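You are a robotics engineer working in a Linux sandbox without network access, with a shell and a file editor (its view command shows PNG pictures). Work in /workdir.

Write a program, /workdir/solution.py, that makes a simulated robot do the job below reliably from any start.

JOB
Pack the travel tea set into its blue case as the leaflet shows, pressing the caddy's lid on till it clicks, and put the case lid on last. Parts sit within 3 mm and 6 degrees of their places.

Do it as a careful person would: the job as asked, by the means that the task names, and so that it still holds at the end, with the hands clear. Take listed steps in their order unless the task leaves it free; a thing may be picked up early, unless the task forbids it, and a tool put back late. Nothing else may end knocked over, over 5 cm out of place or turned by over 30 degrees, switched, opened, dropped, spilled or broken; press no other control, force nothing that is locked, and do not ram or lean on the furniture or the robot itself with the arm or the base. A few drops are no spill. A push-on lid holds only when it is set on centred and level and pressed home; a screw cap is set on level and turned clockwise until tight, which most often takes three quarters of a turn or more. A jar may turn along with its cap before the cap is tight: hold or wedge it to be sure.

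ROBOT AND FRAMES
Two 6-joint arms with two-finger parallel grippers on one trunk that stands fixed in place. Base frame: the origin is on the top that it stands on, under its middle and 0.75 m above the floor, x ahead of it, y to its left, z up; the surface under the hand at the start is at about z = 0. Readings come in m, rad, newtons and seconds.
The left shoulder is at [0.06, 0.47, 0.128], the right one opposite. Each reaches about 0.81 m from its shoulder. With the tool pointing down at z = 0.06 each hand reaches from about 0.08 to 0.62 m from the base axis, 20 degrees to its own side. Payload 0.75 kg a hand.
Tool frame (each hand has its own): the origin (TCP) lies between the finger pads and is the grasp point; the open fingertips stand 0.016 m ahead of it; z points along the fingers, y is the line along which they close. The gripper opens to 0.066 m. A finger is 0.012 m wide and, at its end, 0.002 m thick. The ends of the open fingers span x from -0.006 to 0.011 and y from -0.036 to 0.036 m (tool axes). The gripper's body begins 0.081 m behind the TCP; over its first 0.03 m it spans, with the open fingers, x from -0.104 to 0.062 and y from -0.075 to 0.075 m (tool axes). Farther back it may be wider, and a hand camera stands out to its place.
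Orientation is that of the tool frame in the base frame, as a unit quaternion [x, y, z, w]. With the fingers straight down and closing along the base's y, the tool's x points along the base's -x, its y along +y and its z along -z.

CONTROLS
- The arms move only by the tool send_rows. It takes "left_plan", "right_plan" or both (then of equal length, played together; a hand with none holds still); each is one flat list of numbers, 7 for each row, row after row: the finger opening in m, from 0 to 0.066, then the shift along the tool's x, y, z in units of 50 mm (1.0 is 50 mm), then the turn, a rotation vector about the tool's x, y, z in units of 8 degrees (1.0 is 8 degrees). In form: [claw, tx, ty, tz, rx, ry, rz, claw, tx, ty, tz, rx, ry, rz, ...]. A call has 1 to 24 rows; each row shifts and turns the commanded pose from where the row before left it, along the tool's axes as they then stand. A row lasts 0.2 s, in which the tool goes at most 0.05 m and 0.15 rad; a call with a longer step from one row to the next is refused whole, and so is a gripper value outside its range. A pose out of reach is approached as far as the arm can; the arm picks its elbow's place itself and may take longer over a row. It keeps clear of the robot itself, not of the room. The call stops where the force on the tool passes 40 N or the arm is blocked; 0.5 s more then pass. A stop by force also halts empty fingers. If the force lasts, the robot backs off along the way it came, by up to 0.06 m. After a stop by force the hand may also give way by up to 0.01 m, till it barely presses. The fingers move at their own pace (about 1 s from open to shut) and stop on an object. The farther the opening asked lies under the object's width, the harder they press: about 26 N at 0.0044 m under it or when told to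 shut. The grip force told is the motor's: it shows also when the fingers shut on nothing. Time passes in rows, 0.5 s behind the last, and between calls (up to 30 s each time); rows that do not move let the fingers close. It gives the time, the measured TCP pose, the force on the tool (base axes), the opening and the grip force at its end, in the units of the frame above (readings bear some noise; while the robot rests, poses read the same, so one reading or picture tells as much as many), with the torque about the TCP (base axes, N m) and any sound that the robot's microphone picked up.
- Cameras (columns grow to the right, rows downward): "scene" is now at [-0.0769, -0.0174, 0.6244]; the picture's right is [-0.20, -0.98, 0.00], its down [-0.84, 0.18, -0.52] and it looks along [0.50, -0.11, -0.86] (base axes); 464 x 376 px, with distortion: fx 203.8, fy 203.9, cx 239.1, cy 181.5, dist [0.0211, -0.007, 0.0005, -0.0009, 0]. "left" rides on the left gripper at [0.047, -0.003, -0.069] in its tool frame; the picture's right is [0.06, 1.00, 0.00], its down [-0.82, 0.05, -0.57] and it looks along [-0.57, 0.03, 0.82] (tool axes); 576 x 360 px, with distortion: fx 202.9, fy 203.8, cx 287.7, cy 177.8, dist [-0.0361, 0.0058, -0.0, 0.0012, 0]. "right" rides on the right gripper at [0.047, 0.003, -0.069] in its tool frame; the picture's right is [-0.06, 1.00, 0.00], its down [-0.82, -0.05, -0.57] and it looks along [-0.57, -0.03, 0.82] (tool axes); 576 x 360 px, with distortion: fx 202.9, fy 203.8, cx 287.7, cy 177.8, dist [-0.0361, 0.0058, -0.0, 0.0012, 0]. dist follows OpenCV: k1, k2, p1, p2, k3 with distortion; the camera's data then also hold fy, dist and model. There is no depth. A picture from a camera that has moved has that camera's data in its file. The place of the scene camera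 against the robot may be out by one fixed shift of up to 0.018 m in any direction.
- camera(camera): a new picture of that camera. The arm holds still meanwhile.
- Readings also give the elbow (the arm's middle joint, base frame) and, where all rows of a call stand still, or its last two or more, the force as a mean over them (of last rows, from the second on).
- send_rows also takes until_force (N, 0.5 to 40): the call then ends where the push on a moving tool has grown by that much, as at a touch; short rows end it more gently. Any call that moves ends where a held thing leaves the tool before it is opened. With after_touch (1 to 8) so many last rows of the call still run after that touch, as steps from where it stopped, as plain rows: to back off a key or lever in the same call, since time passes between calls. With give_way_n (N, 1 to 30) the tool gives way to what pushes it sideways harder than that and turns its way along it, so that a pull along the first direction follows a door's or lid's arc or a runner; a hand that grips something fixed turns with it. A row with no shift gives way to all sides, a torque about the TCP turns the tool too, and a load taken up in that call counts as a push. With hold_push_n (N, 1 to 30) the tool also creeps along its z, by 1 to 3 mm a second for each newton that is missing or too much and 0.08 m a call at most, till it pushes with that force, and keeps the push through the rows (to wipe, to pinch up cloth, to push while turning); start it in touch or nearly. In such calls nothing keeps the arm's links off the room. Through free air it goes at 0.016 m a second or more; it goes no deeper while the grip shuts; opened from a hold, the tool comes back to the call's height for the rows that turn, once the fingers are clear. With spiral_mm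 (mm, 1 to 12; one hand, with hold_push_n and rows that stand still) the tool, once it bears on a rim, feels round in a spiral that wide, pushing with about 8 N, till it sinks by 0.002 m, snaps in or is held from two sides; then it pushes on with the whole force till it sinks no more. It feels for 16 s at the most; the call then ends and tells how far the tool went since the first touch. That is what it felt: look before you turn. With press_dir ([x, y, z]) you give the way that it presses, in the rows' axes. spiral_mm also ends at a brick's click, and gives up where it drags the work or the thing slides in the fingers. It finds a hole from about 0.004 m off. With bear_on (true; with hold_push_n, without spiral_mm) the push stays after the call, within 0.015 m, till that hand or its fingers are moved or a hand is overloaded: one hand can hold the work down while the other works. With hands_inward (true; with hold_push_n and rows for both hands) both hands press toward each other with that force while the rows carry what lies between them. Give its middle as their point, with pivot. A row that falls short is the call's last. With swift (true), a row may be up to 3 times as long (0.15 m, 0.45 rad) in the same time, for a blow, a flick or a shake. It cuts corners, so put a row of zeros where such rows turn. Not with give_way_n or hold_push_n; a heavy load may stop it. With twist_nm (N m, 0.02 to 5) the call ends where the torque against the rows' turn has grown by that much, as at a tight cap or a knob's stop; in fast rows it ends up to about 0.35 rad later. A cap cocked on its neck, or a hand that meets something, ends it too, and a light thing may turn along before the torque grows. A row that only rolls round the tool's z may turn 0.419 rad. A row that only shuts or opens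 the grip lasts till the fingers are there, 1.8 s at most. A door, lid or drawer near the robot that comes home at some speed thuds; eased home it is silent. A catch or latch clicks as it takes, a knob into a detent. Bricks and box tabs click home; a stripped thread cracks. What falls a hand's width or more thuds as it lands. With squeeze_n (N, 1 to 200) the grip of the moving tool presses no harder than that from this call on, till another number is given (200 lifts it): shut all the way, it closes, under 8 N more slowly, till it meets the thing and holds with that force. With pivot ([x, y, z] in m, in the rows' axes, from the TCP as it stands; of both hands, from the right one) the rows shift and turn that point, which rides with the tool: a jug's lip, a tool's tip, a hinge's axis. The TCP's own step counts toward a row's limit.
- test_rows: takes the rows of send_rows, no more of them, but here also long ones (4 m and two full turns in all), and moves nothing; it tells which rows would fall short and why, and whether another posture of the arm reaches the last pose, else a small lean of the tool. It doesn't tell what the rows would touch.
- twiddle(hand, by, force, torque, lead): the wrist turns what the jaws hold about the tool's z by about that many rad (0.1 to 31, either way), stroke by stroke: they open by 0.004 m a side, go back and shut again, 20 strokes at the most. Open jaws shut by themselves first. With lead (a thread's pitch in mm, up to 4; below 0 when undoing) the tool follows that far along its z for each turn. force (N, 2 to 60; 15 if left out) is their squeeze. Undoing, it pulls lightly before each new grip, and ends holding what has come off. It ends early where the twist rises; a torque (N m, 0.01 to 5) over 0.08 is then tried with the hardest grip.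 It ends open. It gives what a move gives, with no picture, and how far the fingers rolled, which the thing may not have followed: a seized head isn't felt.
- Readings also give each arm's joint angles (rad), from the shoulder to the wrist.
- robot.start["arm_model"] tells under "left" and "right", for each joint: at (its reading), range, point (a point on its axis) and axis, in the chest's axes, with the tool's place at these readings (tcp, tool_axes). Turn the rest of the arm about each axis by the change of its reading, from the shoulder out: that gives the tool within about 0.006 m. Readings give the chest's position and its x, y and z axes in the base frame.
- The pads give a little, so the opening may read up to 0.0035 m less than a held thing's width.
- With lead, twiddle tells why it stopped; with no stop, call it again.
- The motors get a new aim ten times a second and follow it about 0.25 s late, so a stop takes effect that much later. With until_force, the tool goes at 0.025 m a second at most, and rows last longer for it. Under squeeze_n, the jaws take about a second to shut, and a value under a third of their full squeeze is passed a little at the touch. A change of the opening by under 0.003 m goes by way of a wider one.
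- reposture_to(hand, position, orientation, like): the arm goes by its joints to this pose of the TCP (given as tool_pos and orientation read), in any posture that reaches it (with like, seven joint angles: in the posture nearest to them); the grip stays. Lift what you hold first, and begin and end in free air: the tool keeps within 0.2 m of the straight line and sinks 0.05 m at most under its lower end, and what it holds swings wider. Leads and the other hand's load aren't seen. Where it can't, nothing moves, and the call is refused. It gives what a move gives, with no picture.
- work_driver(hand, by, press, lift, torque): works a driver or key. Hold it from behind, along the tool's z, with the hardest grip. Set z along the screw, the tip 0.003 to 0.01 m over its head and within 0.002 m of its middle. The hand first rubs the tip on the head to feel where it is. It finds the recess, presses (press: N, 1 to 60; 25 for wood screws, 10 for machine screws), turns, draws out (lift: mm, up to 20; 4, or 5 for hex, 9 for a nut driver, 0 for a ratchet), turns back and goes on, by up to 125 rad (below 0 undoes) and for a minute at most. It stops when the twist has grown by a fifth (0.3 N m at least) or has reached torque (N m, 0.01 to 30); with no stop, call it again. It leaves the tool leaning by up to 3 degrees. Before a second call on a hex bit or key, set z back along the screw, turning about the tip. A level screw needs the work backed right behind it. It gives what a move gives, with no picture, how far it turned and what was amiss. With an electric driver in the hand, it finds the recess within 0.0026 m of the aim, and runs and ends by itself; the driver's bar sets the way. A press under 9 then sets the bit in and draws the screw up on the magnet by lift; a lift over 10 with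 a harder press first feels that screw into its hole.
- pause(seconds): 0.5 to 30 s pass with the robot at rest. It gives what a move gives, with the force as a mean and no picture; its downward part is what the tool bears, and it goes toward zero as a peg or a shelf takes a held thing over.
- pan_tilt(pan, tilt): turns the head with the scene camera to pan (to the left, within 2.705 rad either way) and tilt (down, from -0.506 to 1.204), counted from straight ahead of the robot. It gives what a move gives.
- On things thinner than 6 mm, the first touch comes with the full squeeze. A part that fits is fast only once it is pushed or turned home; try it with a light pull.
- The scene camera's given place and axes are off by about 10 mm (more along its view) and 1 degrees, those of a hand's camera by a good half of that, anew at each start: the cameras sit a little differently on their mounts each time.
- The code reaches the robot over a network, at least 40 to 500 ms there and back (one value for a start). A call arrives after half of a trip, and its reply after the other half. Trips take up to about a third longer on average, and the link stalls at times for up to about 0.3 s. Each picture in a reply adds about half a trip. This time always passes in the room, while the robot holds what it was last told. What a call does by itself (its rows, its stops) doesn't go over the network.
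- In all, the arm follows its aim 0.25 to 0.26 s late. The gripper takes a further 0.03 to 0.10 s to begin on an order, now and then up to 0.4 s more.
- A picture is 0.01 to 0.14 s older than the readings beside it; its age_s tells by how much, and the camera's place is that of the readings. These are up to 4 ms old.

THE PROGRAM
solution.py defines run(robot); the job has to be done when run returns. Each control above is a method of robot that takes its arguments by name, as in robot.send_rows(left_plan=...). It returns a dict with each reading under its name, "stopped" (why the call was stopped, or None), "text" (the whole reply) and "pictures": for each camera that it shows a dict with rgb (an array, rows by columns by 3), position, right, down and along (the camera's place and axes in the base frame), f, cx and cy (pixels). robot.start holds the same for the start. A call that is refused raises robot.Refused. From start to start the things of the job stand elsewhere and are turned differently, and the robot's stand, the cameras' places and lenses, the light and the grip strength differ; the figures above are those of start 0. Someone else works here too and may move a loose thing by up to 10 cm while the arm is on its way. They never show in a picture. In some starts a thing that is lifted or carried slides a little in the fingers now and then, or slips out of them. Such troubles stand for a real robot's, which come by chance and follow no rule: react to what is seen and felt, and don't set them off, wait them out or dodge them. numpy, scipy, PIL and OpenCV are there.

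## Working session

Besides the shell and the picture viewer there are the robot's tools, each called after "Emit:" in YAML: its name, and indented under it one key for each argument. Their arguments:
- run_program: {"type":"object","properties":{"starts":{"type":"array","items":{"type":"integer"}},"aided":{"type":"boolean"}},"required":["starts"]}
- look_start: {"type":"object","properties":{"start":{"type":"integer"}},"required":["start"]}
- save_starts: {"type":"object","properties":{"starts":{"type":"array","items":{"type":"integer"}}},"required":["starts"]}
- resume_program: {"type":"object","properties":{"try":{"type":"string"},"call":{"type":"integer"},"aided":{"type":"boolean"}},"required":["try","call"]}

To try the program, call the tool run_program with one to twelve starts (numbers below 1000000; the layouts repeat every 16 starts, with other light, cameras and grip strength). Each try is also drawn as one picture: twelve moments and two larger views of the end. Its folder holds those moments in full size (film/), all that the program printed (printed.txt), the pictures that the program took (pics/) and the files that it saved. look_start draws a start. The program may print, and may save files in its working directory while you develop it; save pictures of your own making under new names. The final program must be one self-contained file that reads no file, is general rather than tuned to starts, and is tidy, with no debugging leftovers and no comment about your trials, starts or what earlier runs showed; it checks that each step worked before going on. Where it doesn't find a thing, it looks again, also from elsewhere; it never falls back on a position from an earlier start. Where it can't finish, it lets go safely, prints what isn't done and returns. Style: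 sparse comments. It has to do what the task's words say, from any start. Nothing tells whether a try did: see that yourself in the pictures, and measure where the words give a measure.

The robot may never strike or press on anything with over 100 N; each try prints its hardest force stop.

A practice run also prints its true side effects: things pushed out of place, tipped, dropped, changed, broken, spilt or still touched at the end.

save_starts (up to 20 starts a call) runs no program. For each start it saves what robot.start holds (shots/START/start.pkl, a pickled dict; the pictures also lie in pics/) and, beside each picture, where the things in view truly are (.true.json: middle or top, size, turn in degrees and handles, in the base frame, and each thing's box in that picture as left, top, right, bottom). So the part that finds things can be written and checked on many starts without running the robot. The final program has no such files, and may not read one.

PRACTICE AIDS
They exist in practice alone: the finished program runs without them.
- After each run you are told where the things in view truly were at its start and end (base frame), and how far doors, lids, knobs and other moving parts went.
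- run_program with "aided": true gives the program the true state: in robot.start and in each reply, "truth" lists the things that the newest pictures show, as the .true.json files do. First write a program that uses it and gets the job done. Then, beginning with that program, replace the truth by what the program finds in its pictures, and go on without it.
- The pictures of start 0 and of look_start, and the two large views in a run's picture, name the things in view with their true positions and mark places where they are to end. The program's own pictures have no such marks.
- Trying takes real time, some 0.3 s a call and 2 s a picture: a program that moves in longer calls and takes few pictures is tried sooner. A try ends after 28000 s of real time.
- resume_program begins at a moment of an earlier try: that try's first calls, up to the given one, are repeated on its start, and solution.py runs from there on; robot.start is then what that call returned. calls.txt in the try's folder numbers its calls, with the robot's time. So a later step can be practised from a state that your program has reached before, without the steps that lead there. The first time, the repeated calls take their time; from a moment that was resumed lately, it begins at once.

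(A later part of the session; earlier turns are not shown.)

```bash
cd /workdir && sed -n 1,420p src/70_task.py
```

```text
# ---------------------------------------------------------------- the job

# x, y, z, yaw and pitch of the tool for pictures that cover each arm's side of the table
SURVEY = {"right": [(0.32, -0.09, 0.24, 50, -5), (0.17, -0.08, 0.27, 10, -15), (0.28, -0.36, 0.3, 0, -15), (0.35, -0.23, 0.29, 80, -15)],
          "left": [(0.36, 0.33, 0.27, 0, -15), (0.17, 0.27, 0.27, -10, -15), (0.13, 0.08, 0.27, -80, -15), (0.31, 0.14, 0.25, -45, -10)]}
ROUND_THE_CASE = [(55, 5, 0), (130, 0, -15), (-20, 10, 15)]
STEADY = (2 * MM, 2 * MM, 2 * MM, 0.012, 0.012, 0.02)
NEARBY = (3 * MM, 3 * MM, 3 * MM, 0.07, 0.07, 0.07)
LEVEL = (3 * MM, 3 * MM, 3 * MM, 0.004, 0.004, 0.07)
CLOSE, WIDE = (5, 3, 2, 1.5, 1.5), (12, 8, 5, 3, 2, 1.5, 1.5)
CERTAIN = 10 * DEG
SEATED = 5.2 * MM
LID_HOVER = 22 * MM  # lower down, the case lid's rim can't be told from the case's in a picture
ATTEMPTS = 14
STACK = (TEAPOT, STRAINER, TEAPOT_LID)  # their play adds up, so they are centred with more care
# where each attempt at a slot aims, in shares of the play along the tool's x and y
NUDGES = np.array([(0, 0, 0), (0, 0, 0), (0.6, 0, 0), (-0.6, 0, 0), (0, 0.6, 0), (0, -0.6, 0)])


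def refined(thing, views, others):
    """The thing, turned anew where these views show its spout or label well."""
    turned = thing if lying(thing) else oriented(thing, views, others)
    return turned if turned.doubt < CERTAIN else thing


def measure(guesses, view, others, spread=NEARBY):
    """The best fit to one picture from these guesses; one far from the first guess has to be clearly better."""
    fits = [fit(guess, [view], others, spread, reaches, play=0.01) for guess in guesses for reaches in (CLOSE, WIDE)]
    return max(fits, key=lambda thing: thing.score - 0.1 * ramp(norm(thing.hull - guesses[0].hull, axis=1).max(), 0, 9 * MM))


class Packer:
    def __init__(self, robot):
        self.arms = [Arm(robot, "right"), Arm(robot, "left")]
        self.table = Table(self.arms)
        self.active, self.watcher = self.arms[0], None
        self.lid_rest = None
        self.case_lost, self.hunts = False, 0
        self.attempts = [0] * len(ORDER)

    def other(self, arm):
        return self.arms[1 - self.arms.index(arm)]

    def clicked(self):
        return any(arm.clicked for arm in self.arms)

    def nearest(self, point):
        return min(self.arms, key=lambda arm: norm(arm.shoulder - point))

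    # ---- moving and looking

    def in_the_way(self, arm):
        other = self.other(arm)
        return self.table.obstacles() + [part.at(other.pose @ part.pose) for part in [other.load, *HAND_RODS] if part]

    def go(self, arm, target):
        for _ in range(3):
            obstacles = self.in_the_way(arm)
            low = arm.load and arm.load.shape is not CASE_LID and low_route(arm, target, obstacles, self.table.board)
            DBG.say('  low', *([len(low), np.array([(w @ arm.load.pose).p[2] for w in low]).round(3) * 1000] if low else [None])) if arm.load else 0 #dbg
            if arm.move(*(low or route(arm, target, obstacles)), step=0.03 if arm.load else 0.035):
                return
            if arm.reply["stopped"]:
                break
        raise Trouble(f"the {arm.name} arm was held up on its way")

    def park(self, arm):
        target = tool_pose((0.22, -0.4 * arm.side, 0.28), 0.4 * arm.side)
        if norm(arm.pose.p - target.p) > 0.03 and not arm.load and arm is not self.watcher:
            self.go(arm, target)

    def travel(self, arm, target):
        self.park(self.other(arm))
        self.active = arm
        self.go(arm, target)

    def look_from(self, arm, poses, count=None):
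        """Pictures from those of these poses that the arm can get to."""
        views = []
        self.park(self.other(arm))
        for pose in map(arm.eased, poses):
            if len(views) != count and arm.reaches(pose, -MM) and gaps(pose(hand_points(FULL_OPEN)), self.in_the_way(arm)).min() > 0.022:
                try:
                    self.travel(arm, pose)
                except Trouble as trouble:
                    print(trouble)
                views.append(arm.look())
        return views

    def look_round(self, arm, point, distance, angles, count=None, high=0.4):
        return self.look_from(arm, [vantage(arm, point, distance, yaw * arm.side, pitch, roll * arm.side, high)
                                    for yaw, pitch, roll in np.array(angles) * DEG], count)

    def survey(self, arm, shift=0.0):
        return self.look_from(arm, [tool_pose((x - shift, y, z + shift), yaw * DEG + 12 * shift * arm.side, pitch * DEG)
                                    for x, y, z, yaw, pitch in SURVEY[arm.name]])

    # ---- finding things

    def explore(self):
        table, views = self.table, []
        for arm in self.arms:
            guess = table.case and table.case.pose
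            for shift in (0.0, 0.04, 0.02):
                views += self.survey(arm, shift)
                guess = guess or first_sight_of_case(views)
                if guess:
                    break
            else:
                raise Trouble("the case is not to be seen")
            table.set_case(calibrate_on(views, guess))
            table.loose = search([CASE_LID], views, [table.case], table.places()[::5])
            views += self.look_round(arm, table.case.pose.p, 0.21, ROUND_THE_CASE)
        table.set_case(calibrate_on(views, table.case.pose))
        x, y, _ = table.case.pose.p
        table.board = find_flat(Thing(BOARD, upright(x, y, BOARD_TOP)), views, table.screens())
        table.fixed.append(find_flat(Thing(LEAFLET, Pose((x + 0.2, y, 0.138), rot_y(-60 * DEG))), views, table.screens()))
        places = table.places()
        table.discover(ORDER[:-1], views, places[places[:, 2] == 0])
        DBG.world(self) #dbg

    def hunt_case(self):
        self.case_lost = False
        for arm in self.arms:
            views = self.look_round(arm, self.table.case.pose.p, 0.32, ROUND_THE_CASE, 2)
            case = find_flat(self.table.case, views, self.table.screens(self.table.case), 32)
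            if case.score > 0.33:
                return self.table.set_case(case.pose)
        raise Trouble("the case is not to be found")

    def hunt(self, shape):
        """Looks for a lost part: first in the case and about the hand that lost it, then all over."""
        table, arm, near = self.table, self.active, self.active.pose.p * [1, 1, 0]
        turn, self.hunts = 25 * (self.hunts % 3), self.hunts + 1
        views = self.look_round(arm, near, 0.42 if shape is CASE_LID else 0.28, [(yaw - turn, -10, 0) for yaw in (20, 100, -50)])
        for attempt in range(3):
            for slot in table.slots(shape) if shape is not CASE_LID else ():
                part = Thing(shape, table.case.pose @ slot)
                for view in best_views(part, views, table.screens(), 1):
                    if colour_match(part, [view], table.screens())[0] > 0.5 and self.inspect(part, view, 0.4):
                        return
            if table.discover([shape], views, table.places(near, 0.8 if attempt else 0.16, dropped=True)):
                return
            if attempt < 2:
                views += self.survey(self.other(arm), 0.04 * attempt) + self.survey(arm, 0.04 * attempt)
        if not any(thing.shape is shape for thing in table.loose):
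            raise Trouble(f"the {shape.name} is not to be found")

    def look_at_part(self, part, views):
        """Measures a loose part anew and gives by how much its turn changed. If it has moved, it is looked for nearby."""
        table, others = self.table, self.table.screens(part)
        seen = fit(part, views, others, (4 * MM, 4 * MM, 3 * MM, 0.1, 0.1, 0.1))
        seen.score = min(seen.score, fit(seen, views[-1:], others, STEADY, CLOSE[2:]).score + 0.12)
        if not lying(part) and judge(seen, views[-1:], others).score < 0.42 and part.shape is not CASE_LID:
            afresh = max(identify(part.shape, part.pose(2 * part.shape.middle) * [1, 1, 0], views[-1:], others),
                         identify_fallen(part.shape, part.middle, views[-1:], others), key=lambda thing: thing.score)
            if afresh.score > seen.score + 0.05:
                seen = spun(afresh, part.pose.yaw - afresh.pose.yaw)
                seen.doubt = part.doubt
        DBG.seen(views[-1].arm, 'look', part, seen, views[-1], others) #dbg
        if seen.score < SURE + 0.03 or norm(seen.middle - part.middle) > 8 * MM:
            table.loose.remove(part)
            table.discover([part.shape], views[-1:], table.places(part.middle, 0.13))
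            raise Trouble(f"the {part.shape.name} is not where it was")
        seen = table.levelled(refined(seen, views, others))
        turn = norm(seen.pose.minus(part.pose)[3:])
        part.pose, part.doubt = seen.pose, seen.doubt
        return turn

    def study(self, part):
        """Looks closely from several sides till it is plain how the part lies, or where its spout or label is."""
        table, arm, views = self.table, self.nearest(part.middle), []
        if lying(part):
            views = self.look_round(arm, part.middle, 0.22, [(yaw, 20, 0) for yaw in (0, 120, -120, 60, 180, -60)], 3)
            table.loose.remove(part)
            if not table.discover([part.shape], views, table.places(part.middle, 0.06, dropped=True)):
                raise Trouble(f"the {part.shape.name} is not where it was")
            part = table.loose[-1]
        for turn in (180, 60, 300):
            if part.doubt < CERTAIN or lying(part):
                break
            sides = [tool_pose(part.middle + rise * UP, part.pose.yaw + (turn + off) * DEG) for rise in (0.1, 0.15) for off in (0, 30, -30)]
            views += self.look_from(arm, sides, 1)
            if views:
                self.look_at_part(part, views)
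        return part

    def sight_case(self, view, others):
        """The case's pose as this picture has it."""
        case, others = self.table.case, others + self.table.screens(self.table.case)
        seen = fit(case, [view], others, STEADY, CLOSE, play=0.01)
        if seen.score < 0.4:
            again = measure([case], view, others, (8 * MM, 8 * MM, 2 * MM, 0.012, 0.012, 0.06))
            seen = again if again.score > seen.score + 0.05 else seen
        DBG.seen(view.arm, 'case', case, seen, view, others) #dbg
        if seen.score < 0.22:
            self.case_lost = True
            raise Trouble("the case is not where it was")
        if norm(seen.pose(CASE.hull) - case.hull, axis=1).max() > 4 * MM:
            self.table.set_case(seen.pose)
        return seen.pose

    # ---- picking up

    def pick(self, arm, part, grip):
        shape, views = part.shape, []
        self.travel(arm, (part.pose @ grip).shifted(APPROACH * way_in(part, part.pose @ grip)))
        for _ in range(2):
            views.append(arm.look())
            if self.look_at_part(part, views) > 15 * DEG:
                raise Trouble(f"the {shape.name} is turned otherwise than it seemed")
            target = part.pose @ grip
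            way = way_in(part, target)
            if len(views) == 1:
                arm.move(target.shifted((overlap(part, target) + 0.014) * way), step=0.015)
        arm.opening = wide_opening(shape)
        arm.settle(target.shifted((overlap(part, target) + 6 * MM) * way), 1.5 * MM)
        if arm.descend(target, way, 4 * MM) > 5.5 * MM:
            raise Trouble(f"the fingers met something on the way to the {shape.name}")
        arm.settle(target, 1.5 * MM, 3)
        arm.set_opening(0)
        DBG.say('  grasp error', arm.pose.minus(target)[:3] * 1000, 'width', arm.width * 1000, arm.reply[arm.name + '_grip_force']) #dbg
        if not 0.7 * HANDLING[shape].width - 2 * MM < arm.width < HANDLING[shape].width + 4 * MM:
            raise Trouble(f"the fingers did not close on the {shape.name}")
        load = part.at(arm.pose.inv() @ part.pose)
        load.pose.p[1] -= load.pose(HANDLING[shape].contact * UP)[1]
        self.table.loose.remove(part)
        if shape is CASE_LID and not self.table.at_case(part):
            self.lid_rest = self.lid_rest or part.pose
        arm.take(load)
        arm.move(arm.pose.raised(0.02), step=6 * MM)
        self.check_load(arm.look())

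    def check_load(self, view):
        """Measures how the part sits in the fingers."""
        load = view.arm.load
        held = load.at(view.tool @ load.pose)
        seen = measure([held], view, ())
        if seen.score < 0.45 or norm(seen.middle - held.middle) > 3 * MM:
            seen = measure([seen, *slides(held, view.tool, (-12, 0, 12))], view, ())
        if seen.score < 0.33:
            seen = measure([seen, *slides(held, view.tool, (-55, -40, -25, 25, 40, 55))], view, ())
        seen = refined(seen, [view], ())
        DBG.seen(view.arm, 'hand', held, seen, view, ()) #dbg
        if seen.score < 0.2:
            return held
        load.pose = view.tool.inv() @ seen.pose
        return seen

    # ---- setting down

    def let_go(self, arm):
        """Opens the fingers and lifts them clear. Gives the part as it was left."""
        part = arm.load.at(arm.pose @ arm.load.pose)
        arm.load = None
        arm.set_opening(slack_opening(part.shape))
        arm.move(arm.pose.raised(max(overlap(part, arm.pose), 0.012) + 0.012), step=6 * MM)
        arm.opening = FULL_OPEN
        arm.move(arm.pose.raised(0.025))
        return part

    def put_down(self, arm, goal):
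        self.travel(arm, goal.raised(0.02) @ arm.load.pose.inv())
        self.check_load(arm.look())
        target = goal @ arm.load.pose.inv()
        arm.settle(target.raised(8 * MM), 2 * MM)
        arm.descend(target.raised(-4 * MM), UP, 4 * MM, 4 * MM)
        self.table.loose.append(self.table.levelled(self.let_go(arm)))

    def put_back(self, arm):
        """Gets rid of the load: on a free spot if it can, else on what is right below the hand."""
        rests = self.table.rests_for_load(arm)[:8:3] if arm.load.shape is not CASE_LID else [self.lid_rest]
        for rest in filter(None, rests):
            try:
                return self.put_down(arm, rest)
            except Trouble as trouble:
                print(trouble)
                if not arm.load:
                    return
        arm.descend(arm.pose.raised(-arm.pose(arm.load.hull)[:, 2].min() - 4 * MM), UP)
        self.table.loose.append(self.table.levelled(self.let_go(arm)))

    def post_watcher(self, arm):
        """The case lid hides the case from the hand that holds it, so the other hand looks in from low beside it."""
        angles = [(yaw, pitch, 0) for pitch in (48, 40) for yaw in (42, 36, 50, 30)]
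        views = self.look_round(arm, self.table.case.pose.p, 0.32, angles, 1, 0.32)
        if not views:
            raise Trouble("the case can't be watched")
        self.table.set_case(self.sight_case(views[0], []))
        self.watcher = arm

    def aim(self, arm, goal):
        """The tool's pose that has its load at the goal."""
        view = arm.look()
        seen = self.check_load(view)
        if self.watcher:
            view = self.watcher.look()
            before = seen #dbg
            seen = measure([seen], view, [self.table.case], STEADY)
            if seen.score < 0.3:
                seen = measure([seen, *slides(seen, arm.pose, (-16, -8, 0, 8, 16))], view, [self.table.case])
            DBG.seen(view.arm, 'watch', before, seen, view, [self.table.case]) #dbg
            if seen.score < 0.16:
                raise Trouble("the case lid is not seen to hang right")
        target = self.sight_case(view, [seen]) @ goal @ seen.pose.inv() @ arm.pose
        clear = gaps(target(hand_points(arm.width)), self.table.obstacles()).min()
        eased = arm.eased(target)
        if clear < -2.5 * MM or not arm.reaches(eased) or eased.axis @ target.axis < np.cos(3.5 * DEG) or target.axis[2] > -0.7:
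            raise Trouble(f"the {seen.shape.name} has shifted too far in the fingers")
        return target

    def insert(self, arm, goal):
        shape = arm.load.shape
        entry, play = HANDLING[shape].entry, HANDLING[shape].play
        hover = entry + (LID_HOVER if shape is CASE_LID else HOVER)
        self.travel(arm, (self.table.case.pose @ goal).raised(entry + clearance(shape)) @ arm.load.pose.inv())
        if shape is CASE_LID:
            target = self.aim(arm, goal)
            arm.settle(target.raised(entry + clearance(shape) - 5 * MM), 2 * MM)
            if arm.descend(target.raised(hover), UP, 4 * MM) > 5.5 * MM:
                raise Trouble("the case lid caught on something")
        if shape is CADDY_LID:
            arm.clicked = self.other(arm).clicked = False
        for attempt, nudge in enumerate(NUDGES):
            for height in (hover - 4 * MM, entry + 8 * MM):
                target = self.aim(arm, goal) @ Pose(nudge * play)
                target = DBG.spoil(target, shape, attempt) #dbg
                arm.settle(target.raised(height), play / 2)
                DBG.say('  hover error', arm.pose.minus(target.raised(height)) * [1000, 1000, 1000, 57, 57, 57]) #dbg
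            seat = target.raised(-3 * MM)
            left = arm.descend(seat, UP, 4.5 * MM, 3.6 * MM) - 3 * MM
            DBG.say('  left', left * 1000) #dbg
            if shape is CASE_LID and left > SEATED and attempt > 0:
                arm.feel_for_hole()
                left = (arm.pose.p - target.p)[2]
                DBG.say('  spiral', arm.pose.minus(target)[:3] * 1000, arm.force) #dbg
            if 3 * MM < left < entry - 9 * MM:
                left = arm.descend(seat, UP) - 3 * MM
            if shape is CADDY_LID and left < entry - 3.5 * MM:
                arm.press(24 * MM)
                return self.let_go(arm)
            if left < SEATED:
                if shape in STACK:
                    arm.settle(target.raised(left + 0.5 * MM), 0.6 * MM)
                    DBG.say('  trimmed', arm.pose.minus(target)[:3] * 1000, arm.force) #dbg
                return self.let_go(arm)
            arm.move(target.raised(hover), step=5 * MM)
        raise Trouble(f"the {shape.name} does not go in")

    def press_home(self, arm, lid):
        """Presses on the middle of the caddy's lid with the shut fingertips."""
        touch = tool_pose(lid.pose(CADDY_LID.height * UP), np.arctan2(-arm.pose.R[1, 0], -arm.pose.R[0, 0])) @ Pose((-PAD, 0, -TIP))
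        self.travel(arm, touch.raised(0.03))
        arm.set_opening(0)
        arm.settle(touch.raised(8 * MM), 1.5 * MM)
        arm.descend(touch, UP, 4 * MM)
        arm.press(36 * MM)
        arm.move(touch.raised(0.04), step=8 * MM)
        arm.set_opening(FULL_OPEN)

    def locate(self, part, view):
        """Measures a part at the case against it. Gives the part, the case's pose and how far the part is off the nearest slot."""
        table, shape = self.table, part.shape
        slot = min(table.slots(shape), key=lambda s: norm((table.case.pose @ s).p - part.pose.p))
        seated = part.at(upright(*(table.case.pose @ slot).p, part.pose.yaw))
        seen = measure([part, seated], view, table.screens())
        level = measure([seated, seen.at(stood_up(seen))], view, table.screens(), LEVEL)
        DBG.say('  level', level.score, level.support / max(seen.support, 1)) #dbg
        seen = refined(level if level.support > 0.75 * seen.support else seen, [view], table.screens())
        DBG.seen(view.arm, 'set', part, seen, view, table.screens()) #dbg
        case = self.sight_case(view, [seen])
        table.set_case(case)
        return seen.at(case.inv() @ seen.pose), slot

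    def inspect(self, part, view, sure=0.3):
        """Looks whether the part sits in one of its slots; if so it counts as packed."""
        table, shape = self.table, part.shape
        local, slot = self.locate(part, view)
        part.pose, part.doubt = table.case.pose @ local.pose, local.doubt
        offset, top = local.middle - slot(shape.middle), local.pose(2 * shape.middle)
        DBG.say('  axis', (top[:2] - Case.POCKETS[0, :2]) * 1000) if shape in STACK else 0 #dbg
        turn = abs(wrap(local.pose.yaw - slot.yaw)) if shape in (TEAPOT, CADDY) else 0
        DBG.say('  seated', offset * 1000, local.pose.tilt / DEG, turn / DEG) #dbg
        if shape is CADDY_LID:
            if not self.clicked() and local.score > sure and norm(offset[:2]) < 3 * MM and offset[2] < 8 * MM and local.pose.tilt < 9 * DEG:
                self.press_home(view.arm, part)
            seated = self.clicked() and norm(offset[:2]) < 8 * MM
        else:
            down = -7 * MM < offset[2] < max(2.5 * MM, HANDLING[shape].entry / 6) and local.pose.tilt < 5.5 * DEG
            leeway = min(1.9 + 0.2 * self.attempts[len(table.packed)], 3) * MM
            centred = shape not in STACK or norm(top[:2] - Case.POCKETS[0, :2]) < leeway
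            seated = local.score > sure and norm(offset[:2]) < 4 * MM and centred and down and turn < 4 * DEG
        if seated:
            x, y, _ = (top + slot.p) / 2  # the slot tells about as much as the picture
            table.packed.append(part.at(upright(x, y, slot.p[2], local.pose.yaw)))
            table.set_case(table.case.pose)
        return seated

    def audit(self):
        """Looks the topmost packed parts over; one that is not seen in its place has to be done again."""
        table = self.table
        doubtful = [part for part in table.packed if part.shape in (TEAPOT_LID, CUP, CADDY_LID)]
        for angles in ROUND_THE_CASE:
            for view in self.look_round(self.active, table.case.pose.p, 0.24, [angles]) if doubtful else ():
                placed = pieces([table.case.at(self.sight_case(view, []))])
                for part, there in zip(table.packed, placed[1:]):
                    if part in doubtful:
                        others = [thing for thing in placed if thing is not there]
                        seen = fit(there, [view], others, STEADY, (2, 1.5, 1.5), play=0.01)
                        DBG.say('  audit', part.shape.name, seen.score, colour_match(there, [view], others)[0], (seen.middle - there.middle) * 1000) #dbg
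                        if seen.score > 0.2 and colour_match(there, [view], others)[0] > 0.5 and norm(seen.middle - there.middle) < 3.5 * MM:
                            doubtful.remove(part)
        if doubtful:
            table.packed.remove(doubtful[0])
            table.set_case(table.case.pose)
            raise Trouble(f"the {doubtful[0].shape.name} is no longer seen in its place")

    # ---- the steps
```

```bash
cd /workdir && sed -n 420,500p src/70_task.py && cat src/20_arm.py
```

```text
    # ---- the steps

    def recover(self):
        """Puts back what is held and brings the open hands up."""
        self.watcher = None
        for arm in self.arms:
            arm.relax()
            if arm.load:
                self.put_back(arm)
            if arm.opening < arm.width - 2 * MM:
                arm.set_opening(arm.width + 0.01)
            if arm.opening < FULL_OPEN:
                arm.move(arm.pose.raised(0.06), step=0.01)
                arm.set_opening(FULL_OPEN)

    def pack(self, shape):
        table = self.table
        if self.case_lost:
            self.hunt_case()
        if shape in table.missing():
            self.hunt(shape)
        if not any(thing.shape is shape for thing in table.loose):
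            return
        part = self.study(table.choose(shape))
        aside = self.lid_rest if shape is CASE_LID and table.at_case(part) else None
        closing = shape is CASE_LID and not aside
        if closing:
            self.audit()
        plan = table.plan(part, aside)
        DBG.plan(table, part, plan) #dbg
        arm = plan.arm
        arm.tried += [part.pose @ plan.grip] + ([table.case.pose @ plan.goal @ plan.grip] if plan.direct else [])
        if closing:
            self.post_watcher(self.other(arm))
        self.pick(arm, part, plan.grip)
        if not plan.direct:
            return self.put_down(arm, plan.goal)
        part = self.insert(arm, plan.goal)
        if not self.inspect(part, (self.watcher or arm).look()):
            table.loose.append(table.levelled(part))
            raise Trouble(f"the {shape.name} does not sit right")
        for arm in self.arms:
            arm.tried = []

    def work(self):
        table = self.table
        while table.to_do() and self.attempts[len(table.packed)] < ATTEMPTS:
            self.attempts[len(table.packed)] += 1
            try:
                self.recover()
                DBG.checkpoint(self) #dbg
                self.pack(table.to_do()[0])
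            except Trouble as trouble:
                print(trouble)

    def finish(self):
        for _ in range(3):
            try:
                self.recover()
                for arm in (self.active, self.other(self.active)):
                    self.park(arm)
                return
            except Trouble as trouble:
                print(trouble)


def run(robot):
    packer = Packer(robot)
    try:
        packer.explore()
        packer.work()
    except Trouble as trouble:
        print(trouble)
    packer.finish()
    left = [shape.name for shape in packer.table.to_do()]
    print("Not packed: " + ", ".join(left) if left else "The tea set is packed.")


# ---------------------------------------------------------------- arms

FULL_OPEN = 0.066
TIP, PAD = 0.017, 0.0025  # the fingertips' middle along the tool's z and x
UPPER_ARM, FOREARM, HAND = np.array([0.06, 0.0, 0.3]), 0.3, 0.1996
REACH = 0.598
STICTION = np.array([4.4, 13.0, 6.5, 2.0, 0.6, 5.5]) * 1e-3
LASTING = 0.2  # the share of a free joint's lag that the next move has to take back
# joint offsets, camera shift and turn on the hand, shift and turn of the arm's foot
CALIBRATION_SPREAD = np.repeat([0.015, 0.04, 0.007, 0.012, 0.004, 0.01], 3)
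# finger outline: height over the TCP, half width, thickness
FINGER = np.array([[-17, 5.5, 2], [-6, 9, 7], [5, 13, 12], [25, 20, 21], [50, 28, 27], [78, 22, 27]]) * MM


class Arm:
    def __init__(self, robot, name):
        self.robot, self.name = robot, name
        self.side = 1 if name == "right" else -1
        model = robot.start["arm_model"][name]
        self.shoulder = np.array(model["point"][1]) + robot.start["chest position"]
        self.limits = np.delete(model["range"], 2, axis=0)
        self.calibration = np.zeros(18)
        self.beige = np.array([0.04, -0.21])
        self.slack, self.lag = np.zeros(6), np.zeros(6)
        self.load, self.load_width = None, 0.0
        self.clicked = False
        self.tried = []
        self.take_in(robot.start)
        self.opening = FULL_OPEN if self.width > FULL_OPEN - 2 * MM else self.width
        self.mount = self.forward(self.q).inv() @ self.given_pose(robot.start["pictures"][name])

    def forward(self, q):
        upper = rot_z(self.side * q[0]) @ rot_y(q[1])
        fore = upper @ rot_y(q[2])
        R = fore @ rot_z(self.side * q[3]) @ rot_y(q[4]) @ rot_z(self.side * q[5])
        return Pose(self.shoulder + upper @ UPPER_ARM + FOREARM * fore[:, 2] + HAND * R[:, 2], R)

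    def inverse(self, pose):
        w = pose.p - HAND * pose.axis - self.shoulder
        upper, crank = norm(UPPER_ARM), np.arctan2(UPPER_ARM[0], UPPER_ARM[2])
        bend = np.arccos(np.clip((w @ w - upper ** 2 - FOREARM ** 2) / (2 * upper * FOREARM), -1, 1))
        azimuth = np.arctan2(w[1], w[0])
        rise = np.arctan2(np.hypot(*w[:2]), w[2]) - np.arctan2(FOREARM * np.sin(bend), upper + FOREARM * np.cos(bend))
        M = (rot_z(azimuth) @ rot_y(rise + bend)).T @ pose.R
        return np.array([self.side * azimuth, rise - crank, bend + crank, self.side * np.arctan2(M[1, 2], M[0, 2]),
                         np.arccos(np.clip(M[2, 2], -1, 1)), self.side * np.arctan2(M[2, 1], -M[2, 0])])

    def foot(self, c):
        R = rot(c[15:18])
        return Pose(self.shoulder - R @ self.shoulder + c[12:15], R)

    def true_tool(self, q, c=None):
        c = self.calibration if c is None else c
        return self.foot(c) @ self.forward(q + c[:6])

    def true_mount(self, c=None):
        return self.mount.nudged((self.calibration if c is None else c)[6:12])

    def joints_for(self, pose):
        return self.inverse(self.foot(self.calibration).inv() @ pose) - self.calibration[:6]

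    def stretch(self, pose):
        return norm(pose.p - HAND * pose.axis - self.shoulder)

    def reaches(self, pose, spare=0.0):
        if not 0.2 < self.stretch(pose) < REACH - spare:
            return False
        q = self.joints_for(pose)
        within = np.all((q > self.limits[:, 0] + 0.08 + 10 * spare) & (q < self.limits[:, 1] - 0.08 - 10 * spare))
        return bool(within and q[4] > 0.35 and abs(q[3]) < 1.5)

    def eased(self, pose):
        """The pose, leaned away from the shoulder as far as it takes to bring it into reach."""
        step = rot(DEG * unit(np.cross(-pose.axis, self.shoulder - pose.p)))
        for _ in range(45):
            if self.stretch(pose) < REACH:
                break
            pose = Pose(pose.p, step @ pose.R)
        return pose

    @property
    def pose(self):
        return self.true_tool(self.q)

    def take_in(self, reply):
        self.reply = reply
        joints = np.delete(reply[self.name + "_joint angles"], 2)
        self.q = self.inverse(Pose(reply[self.name + "_tool_pos"], self.forward(joints).R))
        self.width = reply[self.name + "_grip_width"]
        self.force = np.array(reply.get(self.name + "_mean force", reply[self.name + "_force"])) #dbg
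        self.listen(reply)

    def listen(self, reply):
        for sound in re.findall(r"snap|click|pop", " ".join(re.findall(r"heard:.*", reply.get("text", "")))):
            self.clicked = sound != "pop"

    @staticmethod
    def given_pose(picture):
        u, _, vt = np.linalg.svd(np.array([picture["right"], picture["down"], picture["along"]], float).T)
        return Pose(picture["position"], u @ vt)

    def look(self):
        reply = self.robot.camera(camera=self.name)
        self.listen(reply)
        DBG.reply(reply) #dbg
        return self.view_of(reply["pictures"][self.name])

    def view_of(self, picture):
        view = View(picture, self, self.inverse(self.given_pose(picture) @ self.mount.inv()))
        DBG.view(view, picture) #dbg
        return view

    def finger_mask(self, view):
        mask = np.zeros(view.rgb.shape[:2], np.uint8)
        for side in (-1, 1):
            rings = [[(x, side * (self.width / 2 + y), -h) for x in (PAD - w, PAD + w) for y in (0, t)] for h, w, t in FINGER[:5]]
            uv = view.project(view.tool(np.array(rings)))
            for a, b in zip(uv[:-1], uv[1:]):
                cv2.fillConvexPoly(mask, cv2.convexHull(np.clip(np.r_[a, b], -3000, 3000).astype(np.int32)), 1)
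        return cv2.dilate(mask, np.ones((9, 9), np.uint8)) > 0

    def send(self, rows, **options):
        try:
            reply = self.robot.send_rows(**{self.name + "_plan": [float(v) for row in rows for v in row]}, **options)
        except self.robot.Refused as refusal:
            raise Trouble(f"the {self.name} arm refused a move: {refusal}")
        self.take_in(reply)
        DBG.sent(self, rows, options) #dbg
        if reply["stopped"] or "short by" in reply["text"]:
            self.slack, self.lag = np.zeros(6), np.zeros(6)
        if self.load and self.width < self.load_width - 5 * MM:
            name, self.load = self.load.shape.name, None
            raise Trouble(f"the {name} slipped out of the fingers")
        return reply

    def take(self, load):
        self.load, self.load_width = load, self.width

    def hold_still(self, rows, **options):
        return self.send([[self.opening, 0, 0, 0, 0, 0, 0]] * rows, **options)

    def set_opening(self, opening):
        self.opening = float(np.clip(opening, 0, FULL_OPEN))
        self.hold_still(2)

    def line(self, start, end, step):
        """Poses on a straight line; the wrist rolls the way that its limits allow."""
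        def split(pose):
            tilt = lean(-pose.axis)
            level = rot(-tilt) @ pose.R @ DOWN
            w = pose.p - HAND * pose.axis - self.shoulder
            azimuth = np.arctan2(w[1], w[0])
            return np.r_[pose.p, tilt, azimuth + wrap(np.arctan2(level[1, 0], level[0, 0]) - azimuth)]
        a, b = split(start), split(end)
        count = int(max(norm(b[:3] - a[:3]) / step, norm(b[3:] - a[3:]) / 0.12)) + 1
        return [Pose(s[:3], rot(s[3:6]) @ rot_z(s[6]) @ DOWN) for s in np.linspace(a, b, count + 1)[1:]]

    def move(self, *targets, step=0.035, touching=False):
        """Follows straight lines, leading each joint by its stiction. Tells whether the move ran to its end."""
        path = [self.pose]
        for target in targets:
            path += self.line(path[-1], target, step)
        path = [self.eased(pose) for pose in path[1:]]
        if not self.reaches(path[-1], -3 * MM):
            raise Trouble(f"the {self.name} arm can't reach {path[-1].p.round(3)}")
        joints = [self.joints_for(pose) for pose in path]
        return all(self.follow(joints[first:first + 20], touching) for first in range(0, len(joints), 20))

    def follow(self, joints, touching=False):
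        """In touch, what a joint lags beyond its stiction is a push, which the next move takes back."""
        rows, slack, anchor, last = [], self.slack, self.q, self.forward(self.q)
        for q in joints:
            moved = np.abs(q - anchor) > 0.7e-3
            slack, anchor = np.where(moved, np.sign(q - anchor) * STICTION, slack), np.where(moved, q, anchor)
            aim = self.forward(q + slack - self.slack - self.lag)
            step = last.inv() @ aim
            parts = int(max(norm(step.p) / 0.049, norm(rotvec(step.R)) / 0.148)) + 1
            rows += [[self.opening, *(step.p / 0.05 / parts), *(rotvec(step.R) / (8 * DEG) / parts)]] * parts
            last = aim
        for first in range(0, len(rows), 24):
            reply = self.send(rows[first:first + 24])
            if reply["stopped"] or "short by" in reply["text"]:
                return False
        DBG.calls[-1].update(goal=joints[-1], lead=slack - self.slack - self.lag, slack0=self.slack, touching=touching) #dbg
        self.slack, self.lag = slack, (joints[-1] - self.q) * (1 if touching else LASTING)
        return True

    def relax(self):
        if norm(self.forward(self.q + self.lag).p - self.forward(self.q).p) > 2 * MM:
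            self.follow([self.q])

    def settle(self, target, tolerance, tries=4):
        """Corrects till the fingertips, or the foot of the load, are that near their place sideways."""
        points = self.load.pose(self.load.shape.foot) if self.load else np.array([(PAD, y, TIP) for y in (-0.033, 0.033)])
        for _ in range(tries):
            error = self.pose(points) - target(points)
            if norm(error[:, :2], axis=1).max() < tolerance and np.abs(error[:, 2]).max() < 2.5 * MM or not self.move(target):
                break

    def descend(self, target, way, free=0.0, stage=8 * MM):
        """Goes against the way to the target; after the free stretch in stages, so as to press only lightly on what it meets.

        Gives how much is left to go.
        """
        if free:
            self.move(target.shifted(max((self.pose.p - target.p) @ way - free, 0) * way), step=3 * MM)
            DBG.say('   free', self.pose.minus(target)[:3] * 1000, self.force) #dbg
        left = planned = (self.pose.p - target.p) @ way
        while min(planned, left) > MM:
            planned = min(planned, left) * (1 - 1 / np.ceil(min(planned, left) / stage))
            moved = self.move(target.shifted(planned * way), step=3 * MM, touching=True)
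            left = (self.pose.p - target.p) @ way
            DBG.say('   down', planned * 1000, self.pose.minus(target)[:3] * 1000, self.force) #dbg
            if not moved or left > planned + 2.3 * MM + stage / 4:
                break
            if left < planned + 1.5 * MM:
                self.lag *= LASTING
        self.relax()
        return left

    def press(self, depth):
        """Presses down harder and harder, till there is a click or the aim lies that deep."""
        start = self.pose
        for by in np.arange(6 * MM, depth + MM, 6 * MM):
            if self.clicked or not self.move(start.raised(-by), step=3 * MM, touching=True):
                break
            DBG.say('   press', by * 1000, self.pose.minus(start)[:3] * 1000, self.force) #dbg
        self.relax()

    def feel_for_hole(self):
        self.hold_still(10, hold_push_n=8, spiral_mm=3, press_dir=[float(v) for v in -UP @ self.pose.R])
```

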